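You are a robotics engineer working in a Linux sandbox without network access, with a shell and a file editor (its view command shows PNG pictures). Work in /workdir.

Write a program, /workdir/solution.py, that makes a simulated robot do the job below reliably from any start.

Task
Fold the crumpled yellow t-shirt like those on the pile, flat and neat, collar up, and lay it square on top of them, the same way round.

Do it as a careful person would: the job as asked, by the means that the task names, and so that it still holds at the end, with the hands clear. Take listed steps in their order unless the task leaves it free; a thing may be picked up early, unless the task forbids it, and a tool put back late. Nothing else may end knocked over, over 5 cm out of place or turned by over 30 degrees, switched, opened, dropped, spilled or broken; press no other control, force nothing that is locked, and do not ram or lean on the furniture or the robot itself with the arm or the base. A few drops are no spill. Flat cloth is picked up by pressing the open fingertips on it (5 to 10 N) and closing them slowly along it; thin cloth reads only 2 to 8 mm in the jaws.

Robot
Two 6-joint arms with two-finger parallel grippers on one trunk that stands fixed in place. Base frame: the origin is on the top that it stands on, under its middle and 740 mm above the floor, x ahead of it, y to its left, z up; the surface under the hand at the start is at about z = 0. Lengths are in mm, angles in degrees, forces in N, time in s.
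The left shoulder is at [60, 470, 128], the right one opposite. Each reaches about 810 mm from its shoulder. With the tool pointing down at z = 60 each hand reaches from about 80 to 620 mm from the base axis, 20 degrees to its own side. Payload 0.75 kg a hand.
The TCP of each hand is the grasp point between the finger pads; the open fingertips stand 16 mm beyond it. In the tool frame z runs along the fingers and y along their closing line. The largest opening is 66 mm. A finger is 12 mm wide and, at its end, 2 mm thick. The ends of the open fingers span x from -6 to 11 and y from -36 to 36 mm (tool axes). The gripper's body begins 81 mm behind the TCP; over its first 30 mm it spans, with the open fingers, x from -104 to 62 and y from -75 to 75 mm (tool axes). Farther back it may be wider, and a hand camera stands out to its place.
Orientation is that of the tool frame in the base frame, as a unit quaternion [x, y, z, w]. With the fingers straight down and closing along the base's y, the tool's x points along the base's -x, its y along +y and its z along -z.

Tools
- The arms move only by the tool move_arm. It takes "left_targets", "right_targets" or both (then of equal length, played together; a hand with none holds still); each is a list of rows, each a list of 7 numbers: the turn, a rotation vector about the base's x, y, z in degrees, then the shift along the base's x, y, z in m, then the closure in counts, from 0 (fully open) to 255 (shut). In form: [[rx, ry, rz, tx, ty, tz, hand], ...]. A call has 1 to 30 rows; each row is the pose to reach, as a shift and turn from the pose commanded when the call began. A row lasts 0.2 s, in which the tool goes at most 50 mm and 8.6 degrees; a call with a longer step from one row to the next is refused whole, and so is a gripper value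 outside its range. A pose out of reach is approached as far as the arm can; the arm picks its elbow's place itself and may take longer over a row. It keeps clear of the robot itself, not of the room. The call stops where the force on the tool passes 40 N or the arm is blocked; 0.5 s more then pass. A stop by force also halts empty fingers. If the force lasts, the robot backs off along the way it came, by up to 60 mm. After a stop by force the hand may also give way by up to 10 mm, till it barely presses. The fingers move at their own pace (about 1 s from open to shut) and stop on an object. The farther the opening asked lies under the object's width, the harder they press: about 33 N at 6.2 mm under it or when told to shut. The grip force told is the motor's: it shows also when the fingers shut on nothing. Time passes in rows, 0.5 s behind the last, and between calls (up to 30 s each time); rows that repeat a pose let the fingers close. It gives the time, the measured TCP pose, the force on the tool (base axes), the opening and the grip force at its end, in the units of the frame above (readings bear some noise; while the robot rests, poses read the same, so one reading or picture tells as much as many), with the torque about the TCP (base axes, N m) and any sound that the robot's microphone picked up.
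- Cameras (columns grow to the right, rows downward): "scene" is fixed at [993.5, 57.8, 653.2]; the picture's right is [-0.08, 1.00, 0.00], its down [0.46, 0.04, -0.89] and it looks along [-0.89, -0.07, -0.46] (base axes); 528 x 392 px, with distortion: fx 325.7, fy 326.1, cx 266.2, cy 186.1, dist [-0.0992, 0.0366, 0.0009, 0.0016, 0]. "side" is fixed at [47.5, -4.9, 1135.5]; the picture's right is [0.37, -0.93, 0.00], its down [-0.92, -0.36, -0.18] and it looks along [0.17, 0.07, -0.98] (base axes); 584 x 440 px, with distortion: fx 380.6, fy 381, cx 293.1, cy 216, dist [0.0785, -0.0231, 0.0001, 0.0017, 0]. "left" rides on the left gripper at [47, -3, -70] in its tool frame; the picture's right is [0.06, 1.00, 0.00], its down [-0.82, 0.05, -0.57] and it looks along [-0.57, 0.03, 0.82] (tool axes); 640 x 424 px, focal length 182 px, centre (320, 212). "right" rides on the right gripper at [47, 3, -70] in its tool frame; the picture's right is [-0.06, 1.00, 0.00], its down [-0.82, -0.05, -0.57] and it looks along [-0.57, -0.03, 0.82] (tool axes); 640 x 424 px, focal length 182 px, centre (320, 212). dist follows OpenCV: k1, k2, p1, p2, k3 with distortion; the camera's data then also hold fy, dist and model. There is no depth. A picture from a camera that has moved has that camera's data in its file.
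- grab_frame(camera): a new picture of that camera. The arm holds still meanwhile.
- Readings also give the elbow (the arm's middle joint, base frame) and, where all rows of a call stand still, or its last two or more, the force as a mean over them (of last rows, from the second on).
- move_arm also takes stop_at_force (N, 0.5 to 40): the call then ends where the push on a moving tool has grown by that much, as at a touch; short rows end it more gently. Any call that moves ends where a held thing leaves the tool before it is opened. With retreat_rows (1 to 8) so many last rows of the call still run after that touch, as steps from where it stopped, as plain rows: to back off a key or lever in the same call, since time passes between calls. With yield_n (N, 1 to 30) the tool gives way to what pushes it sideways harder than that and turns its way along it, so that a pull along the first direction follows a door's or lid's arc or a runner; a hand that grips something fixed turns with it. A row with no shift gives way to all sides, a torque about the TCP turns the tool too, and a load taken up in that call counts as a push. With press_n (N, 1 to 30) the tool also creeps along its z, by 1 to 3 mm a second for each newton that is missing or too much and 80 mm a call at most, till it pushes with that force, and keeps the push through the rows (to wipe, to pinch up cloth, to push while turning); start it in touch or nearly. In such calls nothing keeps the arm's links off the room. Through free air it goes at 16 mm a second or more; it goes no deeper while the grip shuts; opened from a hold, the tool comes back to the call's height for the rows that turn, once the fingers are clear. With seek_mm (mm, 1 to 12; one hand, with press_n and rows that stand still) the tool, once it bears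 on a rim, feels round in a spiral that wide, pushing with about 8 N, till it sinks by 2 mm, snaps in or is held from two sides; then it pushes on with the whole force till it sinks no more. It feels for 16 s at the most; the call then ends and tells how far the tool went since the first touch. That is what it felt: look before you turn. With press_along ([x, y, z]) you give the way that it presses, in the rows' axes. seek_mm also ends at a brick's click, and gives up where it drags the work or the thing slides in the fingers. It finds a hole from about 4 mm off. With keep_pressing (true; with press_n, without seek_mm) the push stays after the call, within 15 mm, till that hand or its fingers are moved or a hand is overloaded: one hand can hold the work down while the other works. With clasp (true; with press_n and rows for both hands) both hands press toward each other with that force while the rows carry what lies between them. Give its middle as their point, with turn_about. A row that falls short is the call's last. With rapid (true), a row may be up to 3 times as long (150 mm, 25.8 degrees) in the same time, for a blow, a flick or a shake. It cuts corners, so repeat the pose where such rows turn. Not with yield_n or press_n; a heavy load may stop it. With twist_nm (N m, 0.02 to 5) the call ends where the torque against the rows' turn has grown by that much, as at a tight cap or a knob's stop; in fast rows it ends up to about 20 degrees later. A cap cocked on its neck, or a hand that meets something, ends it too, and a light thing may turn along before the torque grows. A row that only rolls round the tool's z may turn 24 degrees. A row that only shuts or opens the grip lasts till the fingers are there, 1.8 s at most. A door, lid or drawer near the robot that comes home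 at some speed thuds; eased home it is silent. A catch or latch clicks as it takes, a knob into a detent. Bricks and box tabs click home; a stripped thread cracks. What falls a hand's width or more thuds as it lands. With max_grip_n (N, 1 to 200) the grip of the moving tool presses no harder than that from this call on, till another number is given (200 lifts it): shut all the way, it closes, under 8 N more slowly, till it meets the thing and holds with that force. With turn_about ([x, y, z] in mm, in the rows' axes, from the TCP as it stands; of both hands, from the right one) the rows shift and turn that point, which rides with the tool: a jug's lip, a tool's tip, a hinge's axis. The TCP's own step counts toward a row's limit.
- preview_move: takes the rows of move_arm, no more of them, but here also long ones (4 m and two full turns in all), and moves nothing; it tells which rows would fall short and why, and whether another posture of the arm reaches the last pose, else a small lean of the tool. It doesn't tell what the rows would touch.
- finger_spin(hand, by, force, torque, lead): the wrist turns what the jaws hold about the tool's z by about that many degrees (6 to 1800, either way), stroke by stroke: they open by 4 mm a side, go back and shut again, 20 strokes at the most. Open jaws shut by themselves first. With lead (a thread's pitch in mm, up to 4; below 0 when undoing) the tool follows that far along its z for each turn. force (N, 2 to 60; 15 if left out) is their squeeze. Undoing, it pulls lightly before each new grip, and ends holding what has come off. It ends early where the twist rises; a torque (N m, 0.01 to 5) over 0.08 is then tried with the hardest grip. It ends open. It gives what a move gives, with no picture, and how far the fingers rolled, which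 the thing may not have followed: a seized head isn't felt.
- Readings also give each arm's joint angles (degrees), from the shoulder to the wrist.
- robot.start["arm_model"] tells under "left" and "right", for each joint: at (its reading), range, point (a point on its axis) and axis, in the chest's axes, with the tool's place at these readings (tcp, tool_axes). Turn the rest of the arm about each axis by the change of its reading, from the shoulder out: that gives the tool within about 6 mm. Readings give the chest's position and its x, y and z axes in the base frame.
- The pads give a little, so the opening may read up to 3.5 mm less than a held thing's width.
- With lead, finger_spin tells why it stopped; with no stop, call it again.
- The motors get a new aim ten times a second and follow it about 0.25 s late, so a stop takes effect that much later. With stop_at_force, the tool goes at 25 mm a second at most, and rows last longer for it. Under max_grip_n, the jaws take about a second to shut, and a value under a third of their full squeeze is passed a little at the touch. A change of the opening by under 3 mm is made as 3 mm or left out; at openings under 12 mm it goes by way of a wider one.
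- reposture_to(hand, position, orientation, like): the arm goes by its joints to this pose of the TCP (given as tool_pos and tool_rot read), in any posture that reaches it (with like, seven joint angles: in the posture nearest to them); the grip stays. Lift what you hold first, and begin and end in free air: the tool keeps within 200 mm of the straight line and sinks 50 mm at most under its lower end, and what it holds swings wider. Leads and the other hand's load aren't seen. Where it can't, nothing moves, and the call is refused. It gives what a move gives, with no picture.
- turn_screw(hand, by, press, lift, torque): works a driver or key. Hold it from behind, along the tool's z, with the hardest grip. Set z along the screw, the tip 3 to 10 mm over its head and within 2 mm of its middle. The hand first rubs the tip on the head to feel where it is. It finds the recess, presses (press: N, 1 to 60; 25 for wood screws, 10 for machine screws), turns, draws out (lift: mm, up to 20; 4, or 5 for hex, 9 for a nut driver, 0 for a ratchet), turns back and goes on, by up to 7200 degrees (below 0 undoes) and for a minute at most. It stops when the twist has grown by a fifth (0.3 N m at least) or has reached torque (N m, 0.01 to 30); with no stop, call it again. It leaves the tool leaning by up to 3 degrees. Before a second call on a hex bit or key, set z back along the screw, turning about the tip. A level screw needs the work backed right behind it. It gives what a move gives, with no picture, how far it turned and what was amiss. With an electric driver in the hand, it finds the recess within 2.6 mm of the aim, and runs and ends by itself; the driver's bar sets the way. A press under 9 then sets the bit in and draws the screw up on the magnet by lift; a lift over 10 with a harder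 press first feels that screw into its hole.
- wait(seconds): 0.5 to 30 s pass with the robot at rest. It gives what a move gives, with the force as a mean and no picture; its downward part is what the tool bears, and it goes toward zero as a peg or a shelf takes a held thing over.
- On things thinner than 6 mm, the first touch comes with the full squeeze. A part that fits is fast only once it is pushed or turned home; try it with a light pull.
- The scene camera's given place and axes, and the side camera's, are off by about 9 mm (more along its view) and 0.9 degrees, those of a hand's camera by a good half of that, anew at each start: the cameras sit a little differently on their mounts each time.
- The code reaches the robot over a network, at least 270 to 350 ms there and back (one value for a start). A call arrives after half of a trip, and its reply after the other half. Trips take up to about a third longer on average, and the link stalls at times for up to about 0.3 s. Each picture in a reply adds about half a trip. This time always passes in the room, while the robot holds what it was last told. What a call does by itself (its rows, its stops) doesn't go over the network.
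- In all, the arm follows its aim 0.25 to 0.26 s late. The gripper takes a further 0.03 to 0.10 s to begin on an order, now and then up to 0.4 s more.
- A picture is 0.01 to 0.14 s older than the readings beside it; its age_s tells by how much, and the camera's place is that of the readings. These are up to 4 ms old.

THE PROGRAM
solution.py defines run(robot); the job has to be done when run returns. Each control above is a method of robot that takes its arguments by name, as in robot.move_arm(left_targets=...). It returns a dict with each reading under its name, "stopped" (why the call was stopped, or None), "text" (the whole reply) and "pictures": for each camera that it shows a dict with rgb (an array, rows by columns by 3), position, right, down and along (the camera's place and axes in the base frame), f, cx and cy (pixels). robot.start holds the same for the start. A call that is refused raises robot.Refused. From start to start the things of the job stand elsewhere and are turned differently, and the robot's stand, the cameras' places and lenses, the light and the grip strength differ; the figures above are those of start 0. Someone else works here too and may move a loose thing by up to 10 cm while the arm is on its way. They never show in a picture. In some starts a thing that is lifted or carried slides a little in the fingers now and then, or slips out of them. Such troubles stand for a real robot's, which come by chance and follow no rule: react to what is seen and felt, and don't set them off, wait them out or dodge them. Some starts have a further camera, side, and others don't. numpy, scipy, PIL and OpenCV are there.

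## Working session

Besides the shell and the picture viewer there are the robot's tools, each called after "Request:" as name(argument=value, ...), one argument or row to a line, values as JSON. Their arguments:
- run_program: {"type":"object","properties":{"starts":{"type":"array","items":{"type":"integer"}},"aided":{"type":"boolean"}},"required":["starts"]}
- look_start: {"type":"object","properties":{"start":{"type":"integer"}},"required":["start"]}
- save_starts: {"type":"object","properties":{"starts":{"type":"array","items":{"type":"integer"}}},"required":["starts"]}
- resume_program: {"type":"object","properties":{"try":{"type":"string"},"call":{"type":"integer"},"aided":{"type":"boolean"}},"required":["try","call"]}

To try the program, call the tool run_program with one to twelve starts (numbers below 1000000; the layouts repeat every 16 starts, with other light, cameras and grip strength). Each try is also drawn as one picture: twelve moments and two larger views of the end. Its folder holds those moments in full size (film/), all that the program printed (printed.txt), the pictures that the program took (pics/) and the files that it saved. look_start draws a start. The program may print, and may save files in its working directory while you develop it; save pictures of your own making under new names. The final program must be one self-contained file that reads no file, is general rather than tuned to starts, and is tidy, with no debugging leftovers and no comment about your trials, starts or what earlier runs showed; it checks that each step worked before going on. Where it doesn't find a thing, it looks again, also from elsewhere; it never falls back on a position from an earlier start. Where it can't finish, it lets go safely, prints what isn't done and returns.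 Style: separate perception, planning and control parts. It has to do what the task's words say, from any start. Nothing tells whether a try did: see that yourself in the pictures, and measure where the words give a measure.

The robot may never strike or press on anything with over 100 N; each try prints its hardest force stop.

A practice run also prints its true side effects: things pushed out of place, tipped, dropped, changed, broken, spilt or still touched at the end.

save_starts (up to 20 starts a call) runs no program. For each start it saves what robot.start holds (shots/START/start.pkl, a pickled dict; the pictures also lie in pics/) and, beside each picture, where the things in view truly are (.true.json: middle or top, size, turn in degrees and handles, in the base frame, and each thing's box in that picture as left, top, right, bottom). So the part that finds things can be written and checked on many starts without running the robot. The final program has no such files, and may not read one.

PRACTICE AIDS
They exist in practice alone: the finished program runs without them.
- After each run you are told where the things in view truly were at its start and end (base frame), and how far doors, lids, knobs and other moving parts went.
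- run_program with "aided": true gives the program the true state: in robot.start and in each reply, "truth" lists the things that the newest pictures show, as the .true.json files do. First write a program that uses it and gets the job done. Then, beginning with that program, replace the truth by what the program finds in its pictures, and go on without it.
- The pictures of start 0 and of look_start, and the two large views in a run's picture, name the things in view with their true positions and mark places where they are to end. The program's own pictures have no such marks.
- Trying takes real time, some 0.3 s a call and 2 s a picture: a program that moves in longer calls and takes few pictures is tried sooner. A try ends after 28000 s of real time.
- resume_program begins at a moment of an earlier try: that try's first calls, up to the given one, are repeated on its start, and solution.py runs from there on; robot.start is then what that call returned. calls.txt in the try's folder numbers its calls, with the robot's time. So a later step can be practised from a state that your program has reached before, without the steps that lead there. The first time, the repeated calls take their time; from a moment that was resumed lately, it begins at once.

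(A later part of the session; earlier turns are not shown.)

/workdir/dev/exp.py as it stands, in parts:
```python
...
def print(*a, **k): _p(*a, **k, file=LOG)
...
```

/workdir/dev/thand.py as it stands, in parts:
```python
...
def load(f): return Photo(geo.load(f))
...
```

View /workdir/view/a.png

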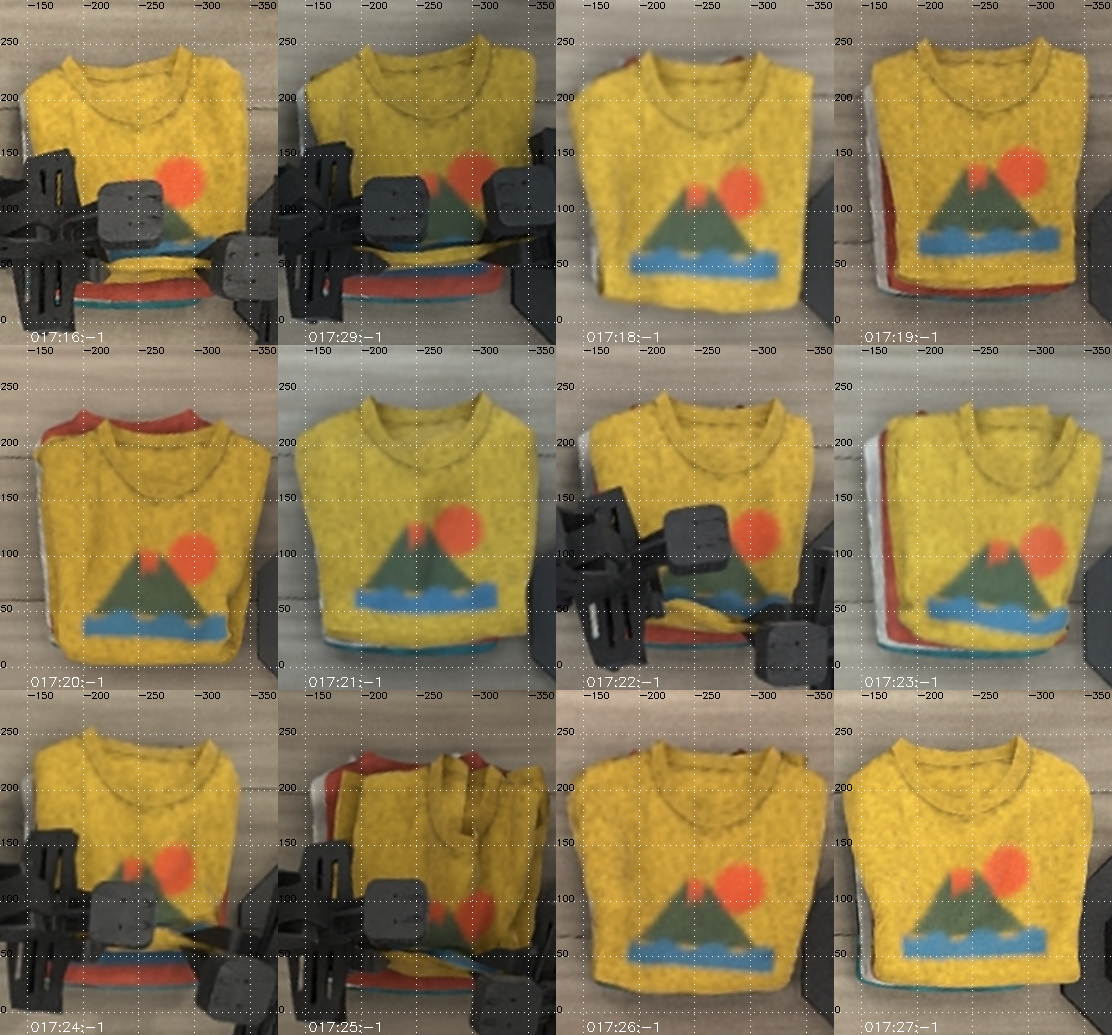

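```bash
cd /workdir; for s in 16 25 19; do echo == $s; awk '/^TAKE_CREASE/{f=1} f' runs/017_start$s/log.txt | grep -v -E '^(LOOK|EDGE|  #[0-9]+ t)' | cut -c1-200 | head -40; done; tail -12 runs/017_start16/calls.txt | cut -c1-400
```

```text
== 16
TAKE_CREASE | [312.  94.  -4. -73.  12. -38.] lag [ 3. -1.  9.] F [-0.  2. 11.] 66.1 | [330.  35.  -4. 107. -13.  42.] lag [ 1. -1.  4.] F [2. 0. 5.] 66.1
TAKE_CREASE | [294.  92.  -9. -73.  12. -38.] lag [ 2. -5. 13.] F [-2.  2. 14.] 66.1 | [313.  27. -14. 107. -13.  42.] lag [ 1.  4. 12.] F [ 1. -0. 10.] 65.9
CHECK 28.000000000000007 25.946428571428566
TAKE_CREASE | [294.  92.  15. -73.  12. -38.] lag [-2.  2. -8.] F [ 4. -5. -3.] 5.4 | [313.  27.  10. 107. -13.  42.] lag [ -2.  -3. -11.] F [ 2.  5. -3.] 6.5
CARRY | [ 280. -215.  297. -110.   34.  -57.] lag [ -1.   1. -15.] F [-2. 12. -5.] 5.2 | [ 280. -288.  292.  114.   30.   57.] lag [ 4. -0.  0.] F [4. 1. 2.] 6.1
CARRY | [ 277. -215.  279. -106.   29.  -55.] lag [ -1.  -1. -12.] F [-3. 14. -5.] 5.2 | [ 273. -288.  259.  110.   26.   55.] lag [ 2. -1.  5.] F [1. 0. 2.] 6.1
CARRY | [ 237. -215.  261. -102.   22.  -54.] lag [  1.  -4. -27.] F [  4. -18.   4.] 5.2 | [ 235. -288.  239.  105.   19.   54.] lag [ 3. -1.  4.] F [4. 1. 2.] 6.1
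CARRY | [ 159. -213.  201.  -94.   10.  -44.] lag [ -0.  -0. -11.] F [ 0. -8.  3.] 5.0 | [ 157. -289.  177.   96.    3.   43.] lag [2. 0. 5.] F [3. 2. 3.] 6.1
CARRY | [  82. -218.  134.  -89.    1.  -40.] lag [ 2.  2. -5.] F [ 0. -3.  3.] 5.0 | [  80. -292.  113.   91.  -16.   34.] lag [ 1. -1.  6.] F [ 0. -0.  3.] 6.1
CARRY | [  46. -220.   94.  -89.   -9.  -45.] lag [  4.   0. -20.] F [  1. -16.   1.] 5.0 | [  47. -291.   78.   91.    9.   29.] lag [-0. -2.  2.] F [ 0. -1. -1.] 5.2
  #58 pic [[212, -245, 75], [211, -289, 70], [180, -215, 76], [187, -293, 78]] [235.0, -244.0, 64.0] 0.25 106.0
BED [  25. -256.] 1.0 aside 3.0 beyond -3.8 sides [-97.  95.] [-96. 102.] [-94. 104.] next None
BRUSH | [  10. -219.  164.  -89.  -24.  -40.] lag [  1.   0. -10.] F [-2. 14. -4.] 30.1 | [  14. -291.  142.   91.    9.   39.] lag [ 3. -2. -1.] F [-1.  1. -4.] 30.2
SETBACK in move : the left hand fell short
SETBACK in stack : the left hand fell short
SETBACK in fold_and_stack : the left hand fell short
SETBACK in move : the right hand fell short
SETBACK in move : the right hand fell short
END ['the shirt is not folded and stacked', 'the left hand fell short']
== 25
TAKE_CREASE | [316. 121.  -4. -72.  13. -38.] lag [3. 0. 6.] F [-2.  2.  9.] 65.8 | [334.  67.  -4. 108. -15.  46.] lag [ 1. -1.  3.] F [0. 1. 3.] 66.1
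TAKE_CREASE | [298. 118. -11. -72.  13. -38.] lag [ 4. -3. 11.] F [-2.  1. 13.] 65.8 | [321.  60. -15. 108. -15.  46.] lag [ 1.  2. 10.] F [0. 0. 8.] 66.1
CHECK 27.374999999999996 2.660714285714287
TAKE_CREASE | [298. 118.  13. -72.  13. -38.] lag [-1.  3. -6.] F [ 4. -3. -3.] 3.9 | [321.  60.   9. 108. -15.  46.] lag [ -5.   1. -12.] F [ 4.  6. -1.] 8.1
CARRY | [ 278. -224.  283. -110.   34.  -57.] lag [ -1.   1. -10.] F [-2.  9. -3.] 3.9 | [ 282. -292.  279.  115.   28.   60.] lag [-2.  4.  1.] F [3. 3. 1.] 7.6
CARRY | [ 276. -225.  260. -107.   29.  -56.] lag [-1. -0. -4.] F [ 1. -4.  2.] 3.9 | [ 280. -296.  246.  111.   24.   59.] lag [-4.  4.  5.] F [-0.  4.  2.] 7.6
CARRY | [ 236. -224.  238. -102.   21.  -54.] lag [ -0.  -4. -20.] F [  4. -18.   3.] 3.9 | [ 242. -296.  226.  106.   18.   58.] lag [-2.  3.  3.] F [4. 4. 0.] 7.6
CARRY | [ 158. -222.  187.  -94.   10.  -44.] lag [ 0. -0. -5.] F [1. 0. 1.] 3.9 | [ 163. -295.  165.   96.    3.   52.] lag [2. 1. 6.] F [3. 1. 3.] 7.3
CARRY | [  80. -225.  113.  -90.    0.  -40.] lag [ 1.  1. -5.] F [-1.  7. -0.] 3.6 | [  82. -295.   99.   90.  -20.   48.] lag [ 1. -0.  5.] F [-1.  1.  3.] 7.0
CARRY | [  45. -227.   80.  -90.  -10.  -35.] lag [ 2.  3. -7.] F [ 0. 12. -2.] 3.6 | [  49. -293.   66.   90.   20.   38.] lag [-1.  8. 16.] F [ 4. -1. 24.] 6.7
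  #60 pic [[206, -253, 71], [228, -366, 59], [153, -221, 68], [149, -321, 90]] [217.0, -280.0, 64.0] 0.25 121.0
BED [  25. -260.] 0.5 aside -16.3 beyond -17.6 sides [-108.   70.] [-112.   80.] [-109.   75.] next (array([  40., -260.]), np.float64(5.9))
SETBACK in move : the left hand fell short
SETBACK in carry : the left hand fell short
SETBACK in stack : the left hand fell short
SETBACK in fold_and_stack : the left hand fell short
END ['the shirt is not folded and stacked', 'the left hand fell short']
== 19
TAKE_CREASE | [310.  93.  -4. -75.  12. -42.] lag [ 1. -1.  6.] F [-1.  0.  8.] 65.5 | [325.  39.  -4. 105. -12.  42.] lag [ 0. -1.  9.] F [-0. -2.  7.] 65.9
TAKE_CREASE | [282.  89. -12. -75.  12. -42.] lag [ 1. -5. 12.] F [-2.  0. 14.] 65.1 | [312.  32.  -8. 105. -12.  42.] lag [ 1.  3. 12.] F [ 0. -1. 10.] 65.9
CHECK 28.428571428571427 27.375000000000004
TAKE_CREASE | [282.  89.  12. -75.  12. -42.] lag [-3.  2. -8.] F [ 3. -4. -4.] 5.2 | [312.  32.  16. 105. -12.  42.] lag [ -2.  -2. -10.] F [ 2.  5. -1.] 6.7
CARRY | [ 273. -220.  296. -112.   32.  -60.] lag [ -6.  -1. -11.] F [-2.  8. -3.] 5.2 | [ 288. -288.  299.  114.   30.   57.] lag [-1.  2. -1.] F [2. 4. 1.] 6.3
CARRY | [ 275. -219.  274. -108.   28.  -59.] lag [-5. -2. -3.] F [ 1. -3.  1.] 5.2 | [ 286. -290.  267.  110.   25.   56.] lag [-2.  3.  4.] F [-1.  6.  2.] 6.3
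CARRY | [ 235. -219.  251. -103.   21.  -53.] lag [-4. -2. -8.] F [-2.  9. -4.] 5.2 | [ 247. -291.  247.  105.   18.   54.] lag [-1.  2.  2.] F [2. 6. 1.] 6.3
CARRY | [ 156. -221.  193.  -94.   10.  -48.] lag [-1. -1. -6.] F [  1. -10.   2.] 5.2 | [ 169. -292.  186.   97.    3.   48.] lag [-1.  1.  6.] F [3. 5. 1.] 6.3
CARRY | [  75. -223.  128.  -89.   -4.  -44.] lag [ 3.  1. -3.] F [ 1. -7.  3.] 4.8 | [  91. -293.  119.   91.  -11.   34.] lag [-0.  1.  7.] F [2. 4. 3.] 6.3
CARRY | [  37. -226.   91.  -89.  -14.  -44.] lag [ 8.  1. -3.] F [ 1. -6.  3.] 4.8 | [  56. -294.   84.   91.  -21.   34.] lag [ 2. -0.  7.] F [-0.  2.  4.] 6.3
  #58 pic [[208, -247, 78], [203, -276, 77], [169, -212, 74], [167, -301, 76]] [236.0, -261.0, 64.0] 0.24 120.0
BED [  25. -260.] 1.3 aside -8.4 beyond -2.7 sides [-78.  78.] [-95.  79.] [-98.  81.] next (array([  28., -260.]), np.float64(4.1))
CARRY | [ 273. -220.  296. -112.   32.  -60.] lag [ -1.  -1. -10.] F [ 0.  6. -2.] 4.8 | [ 288. -288.  299.  114.   30.   57.] lag [-3.  1. -1.] F [-3.  0. -3.] 5.9
CARRY | [ 271. -207.  272. -105.   30.  -53.] lag [-1. -1. -9.] F [-3. 12. -5.] 4.8 | [ 291. -276.  267.  113.   22.   57.] lag [-2.  1.  5.] F [-0.  4.  2.] 5.9
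CARRY | [ 231. -210.  256. -100.   23.  -52.] lag [  1.  -5. -21.] F [  4. -17.   3.] 4.8 | [ 251. -279.  246.  108.   16.   55.] lag [2. 1. 3.] F [3. 3. 1.] 5.9
CARRY | [ 152. -212.  200.  -91.   12.  -48.] lag [ -0.  -3. -15.] F [  2. -15.   2.] 4.4 | [ 170. -284.  185.   99.    6.   49.] lag [-0.  1.  7.] F [2. 4. 1.] 5.9
CARRY | [  76. -219.  137.  -86.   -2.  -44.] lag [ 6.  1. -4.] F [ 2. -8.  1.] 4.4 | [  95. -290.  118.   94.  -13.   39.] lag [1. 2. 9.] F [-2.  6.  3.] 5.2
CARRY | [  36. -226.   92.  -86.  -17.  -44.] lag [ 6.  0. -2.] F [ 2. -5.  2.] 4.4 | [  59. -293.   82.   94.  -23.   39.] lag [ 2. -0.  7.] F [-1.  0.  4.] 5.2
  #65 pic [[213, -225, 74], [206, -266, 73], [158, -196, 73], [173, -284, 78]] [231.0, -246.0, 64.0] 0.24 118.0
BED [  28. -260.] 4.1 aside 9.6 beyond -6.2 sides [-70.  83.] [-85. 103.] [-86. 104.] next (array([  34., -259.]), np.float64(0.9))
CARRY | [ 273. -208.  296. -109.   35.  -54.] lag [  0.   1. -10.] F [-2. 11. -4.] 4.4 | [ 292. -275.  299.  117.   27.   58.] lag [-4.  1. -5.] F [-3.  1. -3.] 5.2
CARRY | [ 278. -222.  273. -108.   27.  -60.] lag [ 0. -1. -5.] F [ 0. -4.  3.] 4.4 | [ 298. -290.  271.  110.   26.   55.] lag [-2.  2.  6.] F [1. 3. 1.] 5.2
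CARRY | [ 239. -221.  252. -103.   21.  -53.] lag [  0.  -1. -11.] F [-1. 10. -4.] 4.4 | [ 256. -292.  245.  105.   19.   54.] lag [-1.  2.  3.] F [2. 3. 2.] 5.2
CARRY | [ 162. -222.  195.  -94.   10.  -48.] lag [  2.  -2. -13.] F [  2. -11.   4.] 4.1 | [ 177. -292.  185.   96.    8.   48.] lag [0. 1. 6.] F [2. 4. 0.] 5.2
CARRY | [  82. -223.  135.  -89.    1.  -44.] lag [ 4.  1. -4.] F [ 1. -7.  1.] 4.1 | [  99. -293.  119.   91.  -11.   34.] lag [-3.  2.  7.] F [1. 5. 4.] 5.2
CARRY | [  46. -226.   92.  -89.   -9.  -49.] lag [  7.   1. -11.] F [  1. -11.   1.] 4.1 | [  67. -295.   84.   91.  -16.   29.] lag [-1.  0.  5.] F [-1.  1.  1.] 5.2
  #72 pic [[227, -243, 79], [231, -286, 68], [177, -205, 74], [195, -292, 76]] [248.0, -261.0, 66.0] 0.24 121.0
BED [  34. -259.] 0.9 aside -1.2 beyond 6.9 sides [-80.  86.] [-95.  91.] [-100.   94.] next None
BRUSH | [   8. -226.  159.  -89.  -24.  -44.] lag [  0.   1. -18.] F [-1.  8. -2.] 30.0 | [  32. -293.  145.   91.   14.   34.] lag [ 3. -3. -2.] F [ 0.  0. -3.] 30.0
  #76 pic [[227, -242, 79], [231, -286, 68], [177, -205, 74], [195, -292, 76]] [247.0, -260.0, 65.0] 0.26 100.0
PILE yellow [ 141. -260.] 2.4 [187. 216.] 97
RESULT [-3.  8.] 1 [187. 216.] 0.9 neck [ -4. 111.] rise 26 []
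ATTEMPT []
END []
52 131.1 s move_arm
53 132.2 s move_arm
54 133.7 s move_arm
55 135.6 s move_arm
56 137.1 s move_arm
57 139.2 s move_arm
58 139.7 s grab_frame
59 142.1 s move_arm
60 144.6 s move_arm
61 147.4 s move_arm
62 148.8 s move_arm
63 150.2 s move_arm
```

View /workdir/runs/017_start16/film.png

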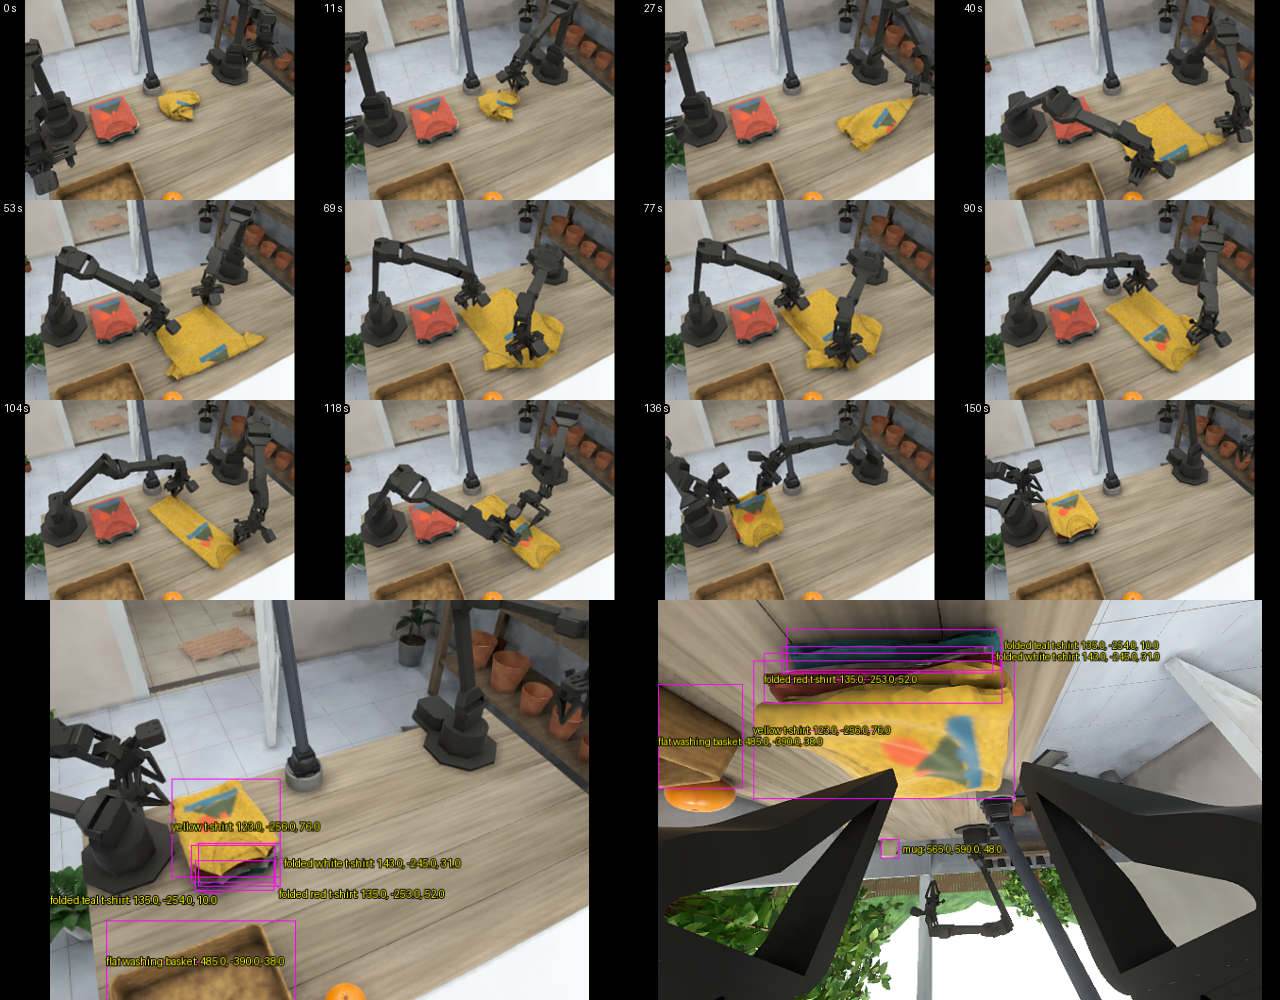

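```bash
cd /workdir; cat dev/flare.py; cat dev/flare2.py | head -40; for s in 16 18 19 20 21 22 23 24 25 26 27 29; do grep -E '^(VARIANT|STRIP|RESULT)' runs/016_start$s/log.txt | cut -c1-150 | tr '\n' ' '; echo; done; python3 - <<'E'
import json,glob
for f in sorted(glob.glob('/workdir/runs/017_start19/*')): print(f)
E
```

```text
import sys; sys.path.insert(0,'/workdir/dev')
import numpy as np, cv2, cloth, time
def strip(c, half=85):
    X=np.zeros((len(c.uv),3)); top=16
    for i,(u,v) in enumerate(c.uv):
        s=np.sign(u); r=(top-(6 if u<0 else 2))/2; a=abs(u)-(half-r)
        if a<=0: p=(u,top)
        elif a<np.pi*r: p=(s*(half-r+r*np.sin(a/r)), top-r+r*np.cos(a/r))
        else: p=(s*(half-r-(a-np.pi*r)), top-2*r)
        X[i]=(v+100,p[0]+100,p[1])
    c.X[:]=X; c.V[:]=0
    for i in range(60): c.step()
def widths(c, vs):
    out=[]
    E=c.E; P=np.vstack([c.X[E[:,0]]*t+c.X[E[:,1]]*(1-t) for t in (0,.25,.5,.75)]); V=np.concatenate([c.uv[E[:,0],1]*t+c.uv[E[:,1],1]*(1-t) for t in (0,.25,.5,.75)])
    for v in vs:
        y=P[abs(V-v)<9,1]; out.append(f'{y.min()-100:.0f}..{y.max()-100:.0f}')
    return ' '.join(out)
def draw(c):
    ims=[]
    for M,o in (([[0,-1,0],[-1,0,0],[0,0,-1]],(250,c.X[:,0].mean()+150,900)),([[0,-1,0],[0,0,-1],[-1,0,0]],(250,290,900))):
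        tri=(c.X@np.array(M).T+o)[c.T]; G=cloth.raster(tri*(0.8,0.8,1),240,240); k=G[...,1].round().astype(int)
        n=np.cross(tri[:,1]-tri[:,0],tri[:,2]-tri[:,0]); n/=np.linalg.norm(n,axis=1)[:,None]
        col=np.where(n[:,2:]<0,[[60,200,230]],[[200,130,60]])*(0.35+0.65*abs(n[:,2:])); im=np.where((k>=0)[...,None],col[k],128).astype(np.uint8); ims.append(im)
    return ims
def go(c,k,loc,a,b,T):
    n=int(T/0.02)
    for i in range(n): c.step(k,loc+a+(np.array(b)-a)*(i+1)/n)
def trial(inset,half=85,ell=20,stretch=0,pitch=0):
    c=cloth.Cloth(ell=ell,h=16); c.P[10:15]=(-900,-800,0,1,0); strip(c,half); w0=widths(c,(10,205,380)); x0=305
    ks=[np.nonzero((abs(c.X[:,0]-x0)<20)&(abs(c.X[:,1]-100-s*(half-inset))<10))[0] for s in (-1,1)]; k=np.concatenate(ks); sg=np.r_[[-1]*len(ks[0]),[1]*len(ks[1])]
    q=c.X[k].copy(); d=q[:,0]-x0; lay=q[:,2]
    end=np.c_[x0+np.sign(d)*np.minimum(abs(d),1.5+0.35*lay),q[:,1]+sg*stretch/2,26-abs(d)+0.35*lay]
    for i in range(40): c.step(k,q+(end-q)*(i+1)/40)
    P=[np.array(p,float) for p in ((0,0,0),(0,0,230),(0,0,230),(-15,0,175),(-55,0,165),(-210,0,40),(-245,0,10))]
    go(c,k,end,P[0],P[1],1.2); go(c,k,end,P[1],P[2],1.5); w1=widths(c,(10,205,380)); ims=draw(c)[1:]
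    for a,b,T in zip(P[2:],P[3:],(0.6,0.4,1.0,0.6)): go(c,k,end,a,b,T)
    for i in range(50): c.step()
    print(f'inset {inset} ell {ell} | strip {w0} | hung {w1} | laid {widths(c,(10,205,380))}',flush=True)
    return np.vstack(ims+draw(c)[:1])
if __name__=='__main__':
    t=time.time(); ims=[trial(i,ell=e) for e in (20,26) for i in (20,40,60)]; cv2.imwrite('/workdir/view/a.png',np.hstack(ims)); print(time.time()-t)
import sys; sys.path.insert(0,'/workdir/dev')
from flare import *
from multiprocessing import Pool
def pinch(c,x0,u):
    k=np.nonzero((abs(c.X[:,0]-x0)<21)&(abs(c.X[:,1]-100-u)<10))[0]; q=c.X[k].copy(); d=q[:,0]-x0; lay=q[:,2]
    return k,np.c_[305+np.sign(d)*np.minimum(abs(d),1.5+0.35*lay),q[:,1],26-abs(d)+0.35*lay]
def drive(c,k,end,n=40):
    q=c.X[k].copy()
    for i in range(n): c.step(k,q+(end-q)*(i+1)/n)
def trial(a):
    mode,inset,err,lift=a; half=85
    c=cloth.Cloth(ell=22,h=16); c.P[10:15]=(-900,-800,0,1,0); strip(c,half); c.X[:,1]+=4.5
    ims=[]; k,end=pinch(c,305,-(half-inset)); z0=0
    if mode=='both':
        k2,e2=pinch(c,305+err,half-inset); k=np.r_[k,k2]; end=np.vstack([end,e2]); drive(c,k,end); ims+=draw(c)
    else:
        drive(c,k,end); z0=lift; drive(c,k,end+(0,0,lift),40); drive(c,k,end+(0,0,lift),20); end=end+(0,0,lift); ims+=draw(c)
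        top=c.X[(abs(c.X[:,1]-160)<25),2].max(); tip=np.array([100+half-inset,top-24]); d=np.array([np.sin(1.0),np.cos(1.0)]); r=c.X[:,1:]-tip
        k2=np.nonzero((r@d>-4)&(r@d<45)&(abs(r@(d[1],-d[0]))<10)&(abs(c.X[:,0]-305)<35))[0]; e2=c.X[k2].copy(); m=(e2[:,0].max()+e2[:,0].min())/2
        e2[:,0]=305+err+(e2[:,0]-m)*12/np.ptp(e2[:,0]); k=np.r_[k,k2]; end=np.vstack([end,e2]); drive(c,k,end); e2=e2+(-err,0,lift+26-top); end[-len(k2):]=e2; drive(c,k,end,20); end=end-(0,0,lift)
        mode+=f' top {top:.0f}'
    P=[np.array(p,float) for p in ((0,0,z0),(0,0,230),(0,0,230),(-15,0,175),(-55,0,165),(-210,0,40),(-245,0,10))]
    go(c,k,end,P[0],P[1],1.2); go(c,k,end,P[1],P[2],1.5); w1=widths(c,(10,205,380)); ims+=draw(c)[1:]
    for p,b,T in zip(P[2:],P[3:],(0.6,0.4,1.0,0.6)): go(c,k,end,p,b,T)
    for i in range(50): c.step()
    print(f'{mode} inset {inset} err {err} lift {lift} | hung {w1} | laid {widths(c,(10,205,380))}',flush=True)
    return np.vstack(ims+draw(c)[:1])
if __name__=='__main__':
    ims=Pool(2).map(trial,eval(sys.argv[1]),1); cv2.imwrite('/workdir/view/a.png',cv2.resize(np.hstack(ims),None,fx=.8,fy=.8))
VARIANT inset 34 depth 7 roll 0 STRIP [108.  18.] 13 [-80.  75.] [-80.  82.] [-82.  80.] [-79.  77.] [-80.  82.] neck [  2. 434.] [] 
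VARIANT inset 53 depth 7 roll 0 STRIP [100.  19.] 11 [-92.  89.] [-93.  94.] [-94.  95.] [-97.  94.] [-97.  99.] neck [ 12. 435.] [] RESULT [ -8. -11.] -3 [215. 227.] 0.88 neck [-10. 114.] rise 24 ["the shirt is not the pile's size", "the shirt's edges are off the pile's"] 
VARIANT inset 34 depth 12 roll 0 STRIP [99.  8.] 18 [-88.  88.] [-87.  86.] [-84.  85.] [-83.  83.] [-81.  82.] neck [  0. 437.] [] RESULT [ 4. -1.] 4 [201. 220.] 0.88 neck [-14. 109.] rise 23 [] 
VARIANT inset 44 depth 12 roll 0 STRIP [101.  28.] 13 [-87.  87.] [-86.  86.] [-84.  83.] [-81.  81.] [-82.  84.] neck [-10. 433.] [] RESULT [-10.  -4.] -5 [199. 224.] 0.89 neck [-18. 114.] rise 24 [] 
VARIANT inset 53 depth 12 roll 0 STRIP [100.  28.] 13 [-90.  92.] [-90.  90.] [-86.  85.] [-85.  82.] [-83.  90.] neck [  8. 431.] [] 
VARIANT inset 34 depth 7 roll 11 STRIP [107.  18.] 18 [-89.  85.] [-84.  85.] [-79.  81.] [-76.  74.] [-77.  74.] neck [ -8. 436.] [] 
VARIANT inset 44 depth 7 roll 11 STRIP [102.  23.] 12 [-88.  85.] [-90.  91.] [-90.  90.] [-90.  90.] [-90.  92.] neck [  4. 433.] [] 
VARIANT inset 53 depth 7 roll 11 STRIP [99. 24.] 14 [-77.  80.] [-81.  81.] [-81.  78.] [-77.  76.] [-78.  79.] neck [ -4. 434.] [] RESULT [-2.  5.] -1 [172. 226.] 0.93 neck [ -4. 115.] rise 22 [] 
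VARIANT inset 34 depth 12 roll 11 STRIP [111.  14.] 17 [-90.  88.] [-84.  84.] [-81.  83.] [-81.  82.] [-85.  84.] neck [ -8. 434.] [] 
VARIANT inset 44 depth 12 roll 11 STRIP [98. 18.] 16 [-82.  86.] [-84.  85.] [-85.  81.] [-84.  81.] [-83.  90.] neck [  4. 433.] [] RESULT [-3. -5.] -6 [200. 217.] 0.88 neck [ -6. 109.] rise 29 [] 
VARIANT inset 53 depth 12 roll 11 STRIP [94. 16.] 13 [-88.  86.] [-88.  89.] [-91.  91.] [-93.  92.] [-96.  98.] neck [ 10. 434.] [] 
VARIANT inset 44 depth 7 roll 0 STRIP [102.  13.] 14 [-87.  90.] [-88.  89.] [-88.  87.] [-84.  81.] [-86.  92.] neck [  4. 436.] [] RESULT [-4. -7.] 0 [208. 223.] 0.87 neck [ -2. 113.] rise 25 [] 
/workdir/runs/017_start19/calls.txt
/workdir/runs/017_start19/film
/workdir/runs/017_start19/film.png
/workdir/runs/017_start19/log.txt
/workdir/runs/017_start19/pics
/workdir/runs/017_start19/printed.txt
/workdir/runs/017_start19/solution.py
/workdir/runs/017_start19/v002_carry_out.png
/workdir/runs/017_start19/v007_spread.png
/workdir/runs/017_start19/v012_take_both_ends.png
/workdir/runs/017_start19/v017_open_out.png
/workdir/runs/017_start19/v025_spread.png
/workdir/runs/017_start19/v032_tuck.png
/workdir/runs/017_start19/v039_tuck.png
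/workdir/runs/017_start19/v058_stack.png
/workdir/runs/017_start19/v065_stack.png
/workdir/runs/017_start19/v072_stack.png
/workdir/runs/017_start19/v079_pile.png
```

```bash
cd /workdir; cat > dev/tab17.py <<'E'
import re,sys,glob,numpy as np
num=lambda s:[float(x) for x in re.findall(r'-?\d+\.?\d*',s)]
for d in sorted(glob.glob(f'/workdir/runs/{sys.argv[1]}_start*')):
    L=open(d+'/log.txt').read().split('\n'); g=lambda k:[l for l in L if l.startswith(k)]
    if not g('STRIP') or len(g('TAKE_CREASE'))<3: continue
    s=num(g('STRIP')[0].split('neck')[0])[3:]; w=[s[i+1]-s[i] for i in range(0,10,2)]; nk=num(g('STRIP')[0].split('neck')[1])[0]
    t=[num(l) for l in g('TAKE_CREASE')]; p=t[-2]; c=t[-1]
    span=lambda a:np.hypot(a[0]+a[6]-a[13]-a[19],a[1]+a[7]-a[14]-a[20])
    car=[num(l) for l in g('CARRY') or g('HUNG')+g('LAID')]
    b=[num(l.split('sides')[1].split('next')[0]) for l in g('BED')]
    print(d[-2:],'w',*map(int,w),'nk',nk,'| span %.0f %.0f'%(span(p),span(c)),'tilt %.0f %.0f'%(np.hypot(*c[4:6]),np.hypot(*c[17:19])),'Fz',p[11],p[24],'catch',c[12],c[25],'end',car[-1][12] if car else '',car[-1][25] if car else '','| laid',[int(x[3]-x[2]) for x in b],[l.split(']',1)[1][:22] for l in g('RESULT')])
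E
python3 dev/tab17.py 017; grep -h -E '^(TAKE_CREASE|HUNG|LAID)' runs/016_start24/log.txt runs/016_start18/log.txt | cut -c1-250
```

```text
16 w 168 168 169 166 172 nk 8.0 | span 59 73 tilt 40 44 Fz 14.0 10.0 catch 5.4 6.5 end 5.0 5.2 | laid [198] []
18 w 169 173 172 177 182 nk 0.0 | span 65 76 tilt 44 40 Fz 14.0 14.0 catch 6.2 6.0 end 5.2 4.6 | laid [220] [' 2 [211. 231.] 0.9 nec']
19 w 160 161 160 155 157 nk 0.0 | span 57 68 tilt 44 44 Fz 14.0 10.0 catch 5.2 6.7 end 4.1 5.2 | laid [174, 188, 186] [' 1 [187. 216.] 0.9 nec']
20 w 180 174 154 152 153 nk 0.0 | span 54 65 tilt 44 44 Fz 14.0 10.0 catch 6.2 6.7 end 6.1 6.4 | laid [202] [' -2 [208. 219.] 0.88 n']
21 w 173 183 183 186 188 nk 14.0 | span 74 83 tilt 44 32 Fz 17.0 16.0 catch 6.5 6.2 end 5.2 5.5 | laid [213, 218] [' 3 [208. 217.] 0.91 ne']
22 w 160 156 150 138 147 nk -14.0 | span 53 64 tilt 40 47 Fz 14.0 9.0 catch 6.4 6.8 end 4.0 6.2 | laid [182, 198, 204] []
23 w 160 163 157 152 155 nk -4.0 | span 57 65 tilt 44 44 Fz 14.0 11.0 catch 6.3 8.9 end 5.2 7.0 | laid [184, 182, 171] []
24 w 162 161 159 157 160 nk -2.0 | span 60 65 tilt 44 44 Fz 14.0 12.0 catch 7.1 6.7 end 6.4 6.3 | laid [170, 178, 182] []
25 w 169 168 159 157 161 nk -10.0 | span 57 63 tilt 40 48 Fz 13.0 8.0 catch 3.9 8.1 end 3.6 6.7 | laid [192] []
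26 w 179 179 178 177 184 nk -2.0 | span 73 85 tilt 40 40 Fz 12.0 12.0 catch 6.8 7.0 end 4.4 4.8 | laid [230, 230, 233] [' -1 [230. 218.] 0.87 n']
27 w 179 176 176 176 187 nk 10.0 | span 70 76 tilt 44 36 Fz 14.0 8.0 catch 6.2 6.4 end 5.9 5.9 | laid [224, 224] [' 0 [211. 223.] 0.91 ne']
29 w 181 177 170 165 171 nk 6.0 | span 66 75 tilt 44 40 Fz 13.0 13.0 catch 6.5 7.2 end 6.2 7.0 | laid [204] []
TAKE_CREASE | [308. 101.  -3. -76.  10. -43.] lag [-1.  0.  3.] pitch -0.1/-0.3 z 0.4 0.6 F [-1.  1.  3.] 65.9 | [321.  49.   8. 105.  -7.  43.] lag [ 2. -2.  2.] pitch -3.5/-3.7 z 10.3 14.3 F [1. 1. 4.] 65.7
TAKE_CREASE | [296. 100. -12. -76.  10. -43.] lag [ 1. -2. 10.] pitch 0.1/-0.3 z -1.8 -2.0 F [-2.  1. 10.] 65.9 | [309.  46.  -1. 105.  -7.  43.] lag [1. 0. 9.] pitch -3.3/-3.7 z 8.5 12.4 F [ 0. -1.  9.] 65.7
TAKE_CREASE | [296.  98.  10. -76.  10. -43.] lag [-3.  4. -7.] pitch -1.2/-0.3 z 2.1 3.5 F [ 2. -2. -2.] 6.4 | [309.  48.  21. 105.  -7.  43.] lag [ -3.  -3. -10.] pitch -2.4/-3.7 z 9.7 12.5 F [0. 2. 0.] 6.4
HUNG | [440.  18. 227. -90.  -0. -55.] lag [-6. -1. -8.] pitch -1.4/-0.3 z 218.3 219.9 F [-6.  3. -1.] 6.3 | [440. -38. 238.  91.   3.  55.] lag [ 1.  1. -9.] pitch -2.1/-3.4 z 228.0 230.4 F [7. 6. 2.] 6.2
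HUNG | [ 277. -223.  248.  -99.   14.  -60.] lag [-9. -1. -8.] pitch 17.9/19.4 z 250.4 229.0 F [-3.  8. -2.] 6.3 | [ 278. -278.  259.  103.   15.   57.] lag [ 0.  2. -2.] pitch -20.9/-22.7 z 244.8 270.0 F [4. 3. 0.] 6.2
LAID | [  51. -225.   85.  -89.   -9.  -49.] lag [ 5.  2. -6.] pitch -8.8/-9.2 z 74.2 84.4 F [-0.  8.  1.] 6.3 | [  49. -283.   86.   93.   12.   29.] lag [ 2. -1.  6.] pitch -12.4/-12.8 z 84.5 99.0 F [ 2. -0.  2.] 6.2
TAKE_CREASE | [309. 103.   2. -79.  10. -47.] lag [ 2. -0.  4.] pitch 0.2/0.5 z 6.6 6.4 F [-0.  0.  6.] 66.0 | [325.  21.   0. 100.  -8.  27.] lag [ 1. -2.  2.] pitch 2.5/2.5 z 4.9 2.1 F [-1. -2.  3.] 66.0
TAKE_CREASE | [299. 104.  -7. -79.  10. -47.] lag [ 3. -4. 11.] pitch -0.4/0.5 z 4.9 5.3 F [-0.  2. 13.] 66.0 | [310.  17.  -9. 100.  -8.  27.] lag [ 2.  2. 10.] pitch 2.6/2.5 z 3.6 0.6 F [ 2.  2. 13.] 66.0
TAKE_CREASE | [299. 102.  15. -79.  10. -47.] lag [-4.  3. -8.] pitch -0.5/0.5 z 6.7 7.3 F [ 1. -2. -2.] 6.4 | [309.  20.  13. 100.  -8.  27.] lag [ -1.  -4. -10.] pitch 3.5/2.5 z 5.7 1.6 F [2. 2. 0.] 6.0
HUNG | [443.  33. 232. -90.   0. -48.] lag [ -1.   1. -10.] pitch -0.6/0.5 z 222.3 222.9 F [-7.  4. -3.] 6.4 | [437. -53. 230.  89.  -2.  28.] lag [ 1. -1. -6.] pitch 3.4/2.5 z 225.7 221.8 F [-10.  -8.  -7.] 6.0
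HUNG | [ 279. -207.  249. -110.   35.  -51.] lag [ -7.  -3. -12.] pitch 35.0/40.9 z 259.7 213.5 F [-3. 11. -4.] 6.0 | [ 275. -293.  246.  103.   38.   31.] lag [2. 0. 3.] pitch -33.6/-38.7 z 227.1 270.9 F [1. 1. 3.] 6.0
LAID | [  50. -212.   88.  -89.   -8.  -48.] lag [ 5. -1. -0.] pitch -7.9/-8.3 z 83.6 92.7 F [ 0. -2.  4.] 6.0 | [  44. -298.   74.   91.   -8.   23.] lag [ 3. -1.  7.] pitch 6.8/7.4 z 85.6 77.7 F [0. 0. 2.] 6.0
```

```bash
cd /workdir; for s in 16 29 18 19 20 21 22 23 24 25 26 27; do echo $s $(grep -E '^EDGE' runs/017_start$s/log.txt | cut -c6-9); done; cat dev/tedge.py; ls runs/017_start25/pics | tr '\n' ' '
```

```text
16 12.4 11.5 28.0 25.9
29 13.4 25.6 25.8 27.0
18 18.8 10.9 28.1 26.9
19 2.30 16.2 28.4 27.3
20 16.8 21.3 25.9 23.4
21 23.0 19.0 27.7 22.6
22 7.46 -4.6 26.7 27.1
23 22.6 11.5 23.9 21.0
24 8.58 19.9 27.1 23.9
25 12.3 15.4 27.3 2.66
26 17.9 21.0 28.5 24.3
27 28.8 22.8 28.5 28.4
import sys, glob; sys.path.insert(0,'/workdir/dev')
import cv2, numpy as np, sol
run=sys.argv[1]; ks=[int(k) for k in sys.argv[2].split(',')]; ims=[]
for s in sys.argv[3:]:
    d=f'/workdir/runs/{run}_start{s}/pics'; L=sorted(glob.glob(d+'/*_left.png'))[1:]
    if not L: continue
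    n0=int(L[0].split('/')[-1][:3]); R=[f for f in sorted(glob.glob(d+'/*_right.png')) if int(f.split('/')[-1][:3])>n0]
    for k in ks:
      for f,side in ((L[k],1),(R[k],-1)):
        im=cv2.imread(f); rgb=im[...,::-1].copy(); t=sol.open_fingertips(rgb); e=sol.band_edge(rgb,side)
        im=cv2.resize(im,None,fx=1.5,fy=1.5)
        if t is not None:
            for p in t: cv2.circle(im,tuple(int(1.5*x) for x in p),2,(255,0,255),-1)
            if e is not None: cv2.circle(im,tuple(int(1.5*x) for x in t.mean(0)+side*e*(t[1]-t[0])/68),2,(0,0,255),-1)
        im=im[205:365,335:625].copy(); cv2.putText(im,f'{s} {None if e is None else round(e,1)}',(2,15),0,.55,(255,255,255),2); ims.append(im)
ims+=[0*ims[0]]*(-len(ims)%4)
cv2.imwrite('/workdir/view/a.png',np.vstack([np.hstack(ims[i:i+4]) for i in range(0,len(ims),4)]))
000_left.json 000_left.png 000_right.json 000_right.png 000_scene.json 000_scene.png 000_side.json 000_side.png 002_side.json 002_side.png 003_side.json 003_side.png 005_right.json 005_right.png 008_side.json 008_side.png 015_side.json 015_side.png 022_side.json 022_side.png 033_side.json 033_side.png 043_side.json 043_side.png 056_side.json 056_side.png 057_side.json 057_side.png 060_right.json 060_right.png 065_left.json 065_left.png 066_right.json 066_right.png 068_left.json 068_left.png 069_right.json 069_right.png 079_side.json 079_side.png 
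```

```bash
cd /workdir; rm -f view/*.png; python3 dev/tedge.py 017 0,1 25 23 22 19 24 21
```

```text
(no output)
```

View /workdir/view/a.png

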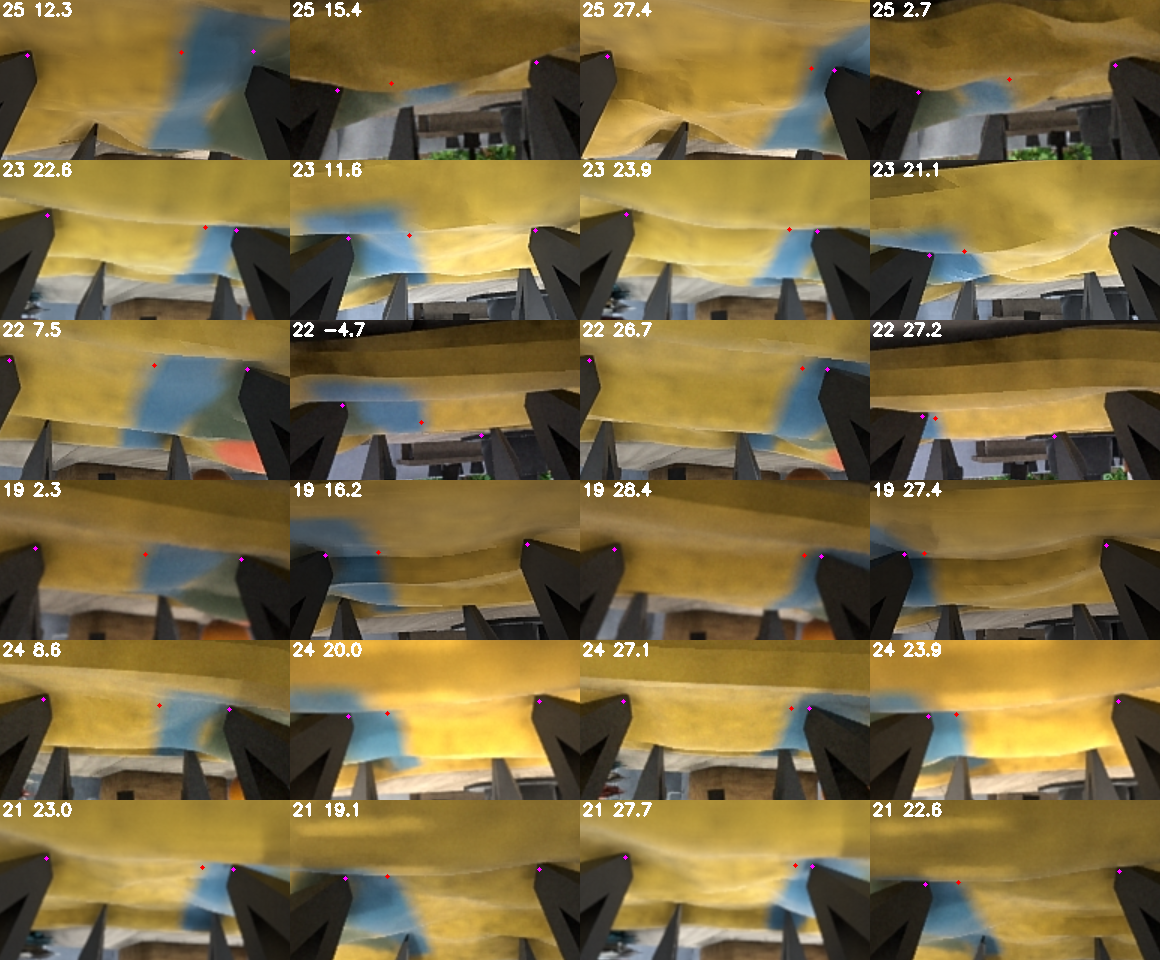

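```bash
cd /workdir; python3 - <<'E'
import json
for c in ('side','scene'):
    for t in json.load(open(f'shots/16/pics/000_{c}.true.json'))['things']:
        if 'shirt' in t['name']: print(c,t)
import cv2,numpy as np
im=cv2.imread('runs/017_start19/pics/005_right.png') if 0 else None
import glob
fs=sorted(glob.glob('runs/017_start19/pics/*_right.png')); print(fs)
a=cv2.imread(fs[1]); b=cv2.imread(fs[-1])
crop=lambda i:cv2.resize(i[90:290,230:410],None,fx=3,fy=3,interpolation=cv2.INTER_CUBIC)
cv2.imwrite('view/b.png',np.hstack([crop(a),crop(b)]))
E
```

```text
side {'name': 'yellow t-shirt', 'centre': [162.0, 74.0, 22.0], 'corners': [[272.0, 89.0, 11.0], [124.0, 197.0, 5.0], [50.0, 72.0, 15.0], [152.0, -21.0, 17.0]], 'top_z': 65.0, 'own_corners': [[109.0, 58.0, 3.0], [167.0, 79.0, 2.0], [186.0, 8.0, 1.0], [135.0, 194.0, 2.0]], 'lies_open': 0.22, 'neck': [213.0, 102.0, 2.0], 'box': [200, 229, 307, 336]}
side {'name': 'folded red t-shirt', 'centre': [135.0, -251.0, 52.0], 'size': [189.0, 229.0, 21.0], 'yaw': -90.0, 'tilt': 0, 'foot_top_z': [42.0, 62.0], 'box': [368, 201, 481, 320]}
side {'name': 'folded white t-shirt', 'centre': [143.0, -245.0, 31.0], 'size': [189.0, 229.0, 21.0], 'yaw': -89.0, 'tilt': 0, 'foot_top_z': [18.0, 43.0], 'box': [363, 205, 444, 321]}
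side {'name': 'folded teal t-shirt', 'centre': [135.0, -253.0, 10.0], 'size': [189.0, 229.0, 21.0], 'yaw': -91.0, 'tilt': 0, 'foot_top_z': [-2.0, 22.0], 'box': [381, 286, 474, 324]}
scene {'name': 'yellow t-shirt', 'centre': [162.0, 74.0, 22.0], 'corners': [[272.0, 89.0, 11.0], [124.0, 197.0, 5.0], [50.0, 72.0, 15.0], [152.0, -21.0, 17.0]], 'top_z': 65.0, 'own_corners': [[109.0, 58.0, 3.0], [167.0, 79.0, 2.0], [186.0, 8.0, 1.0], [135.0, 194.0, 2.0]], 'lies_open': 0.22, 'neck': [213.0, 102.0, 2.0], 'box': [260, 175, 343, 237]}
scene {'name': 'folded red t-shirt', 'centre': [135.0, -251.0, 52.0], 'size': [189.0, 229.0, 21.0], 'yaw': -90.0, 'tilt': 0, 'foot_top_z': [42.0, 62.0], 'box': [125, 188, 221, 276]}
scene {'name': 'folded white t-shirt', 'centre': [143.0, -245.0, 31.0], 'size': [189.0, 229.0, 21.0], 'yaw': -89.0, 'tilt': 0, 'foot_top_z': [18.0, 43.0], 'box': [146, 214, 225, 280]}
scene {'name': 'folded teal t-shirt', 'centre': [135.0, -253.0, 10.0], 'size': [189.0, 229.0, 21.0], 'yaw': -91.0, 'tilt': 0, 'foot_top_z': [-2.0, 22.0], 'box': [142, 255, 219, 284]}
['runs/017_start19/pics/000_right.png', 'runs/017_start19/pics/006_right.png', 'runs/017_start19/pics/057_right.png', 'runs/017_start19/pics/063_right.png', 'runs/017_start19/pics/066_right.png', 'runs/017_start19/pics/100_right.png']
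```

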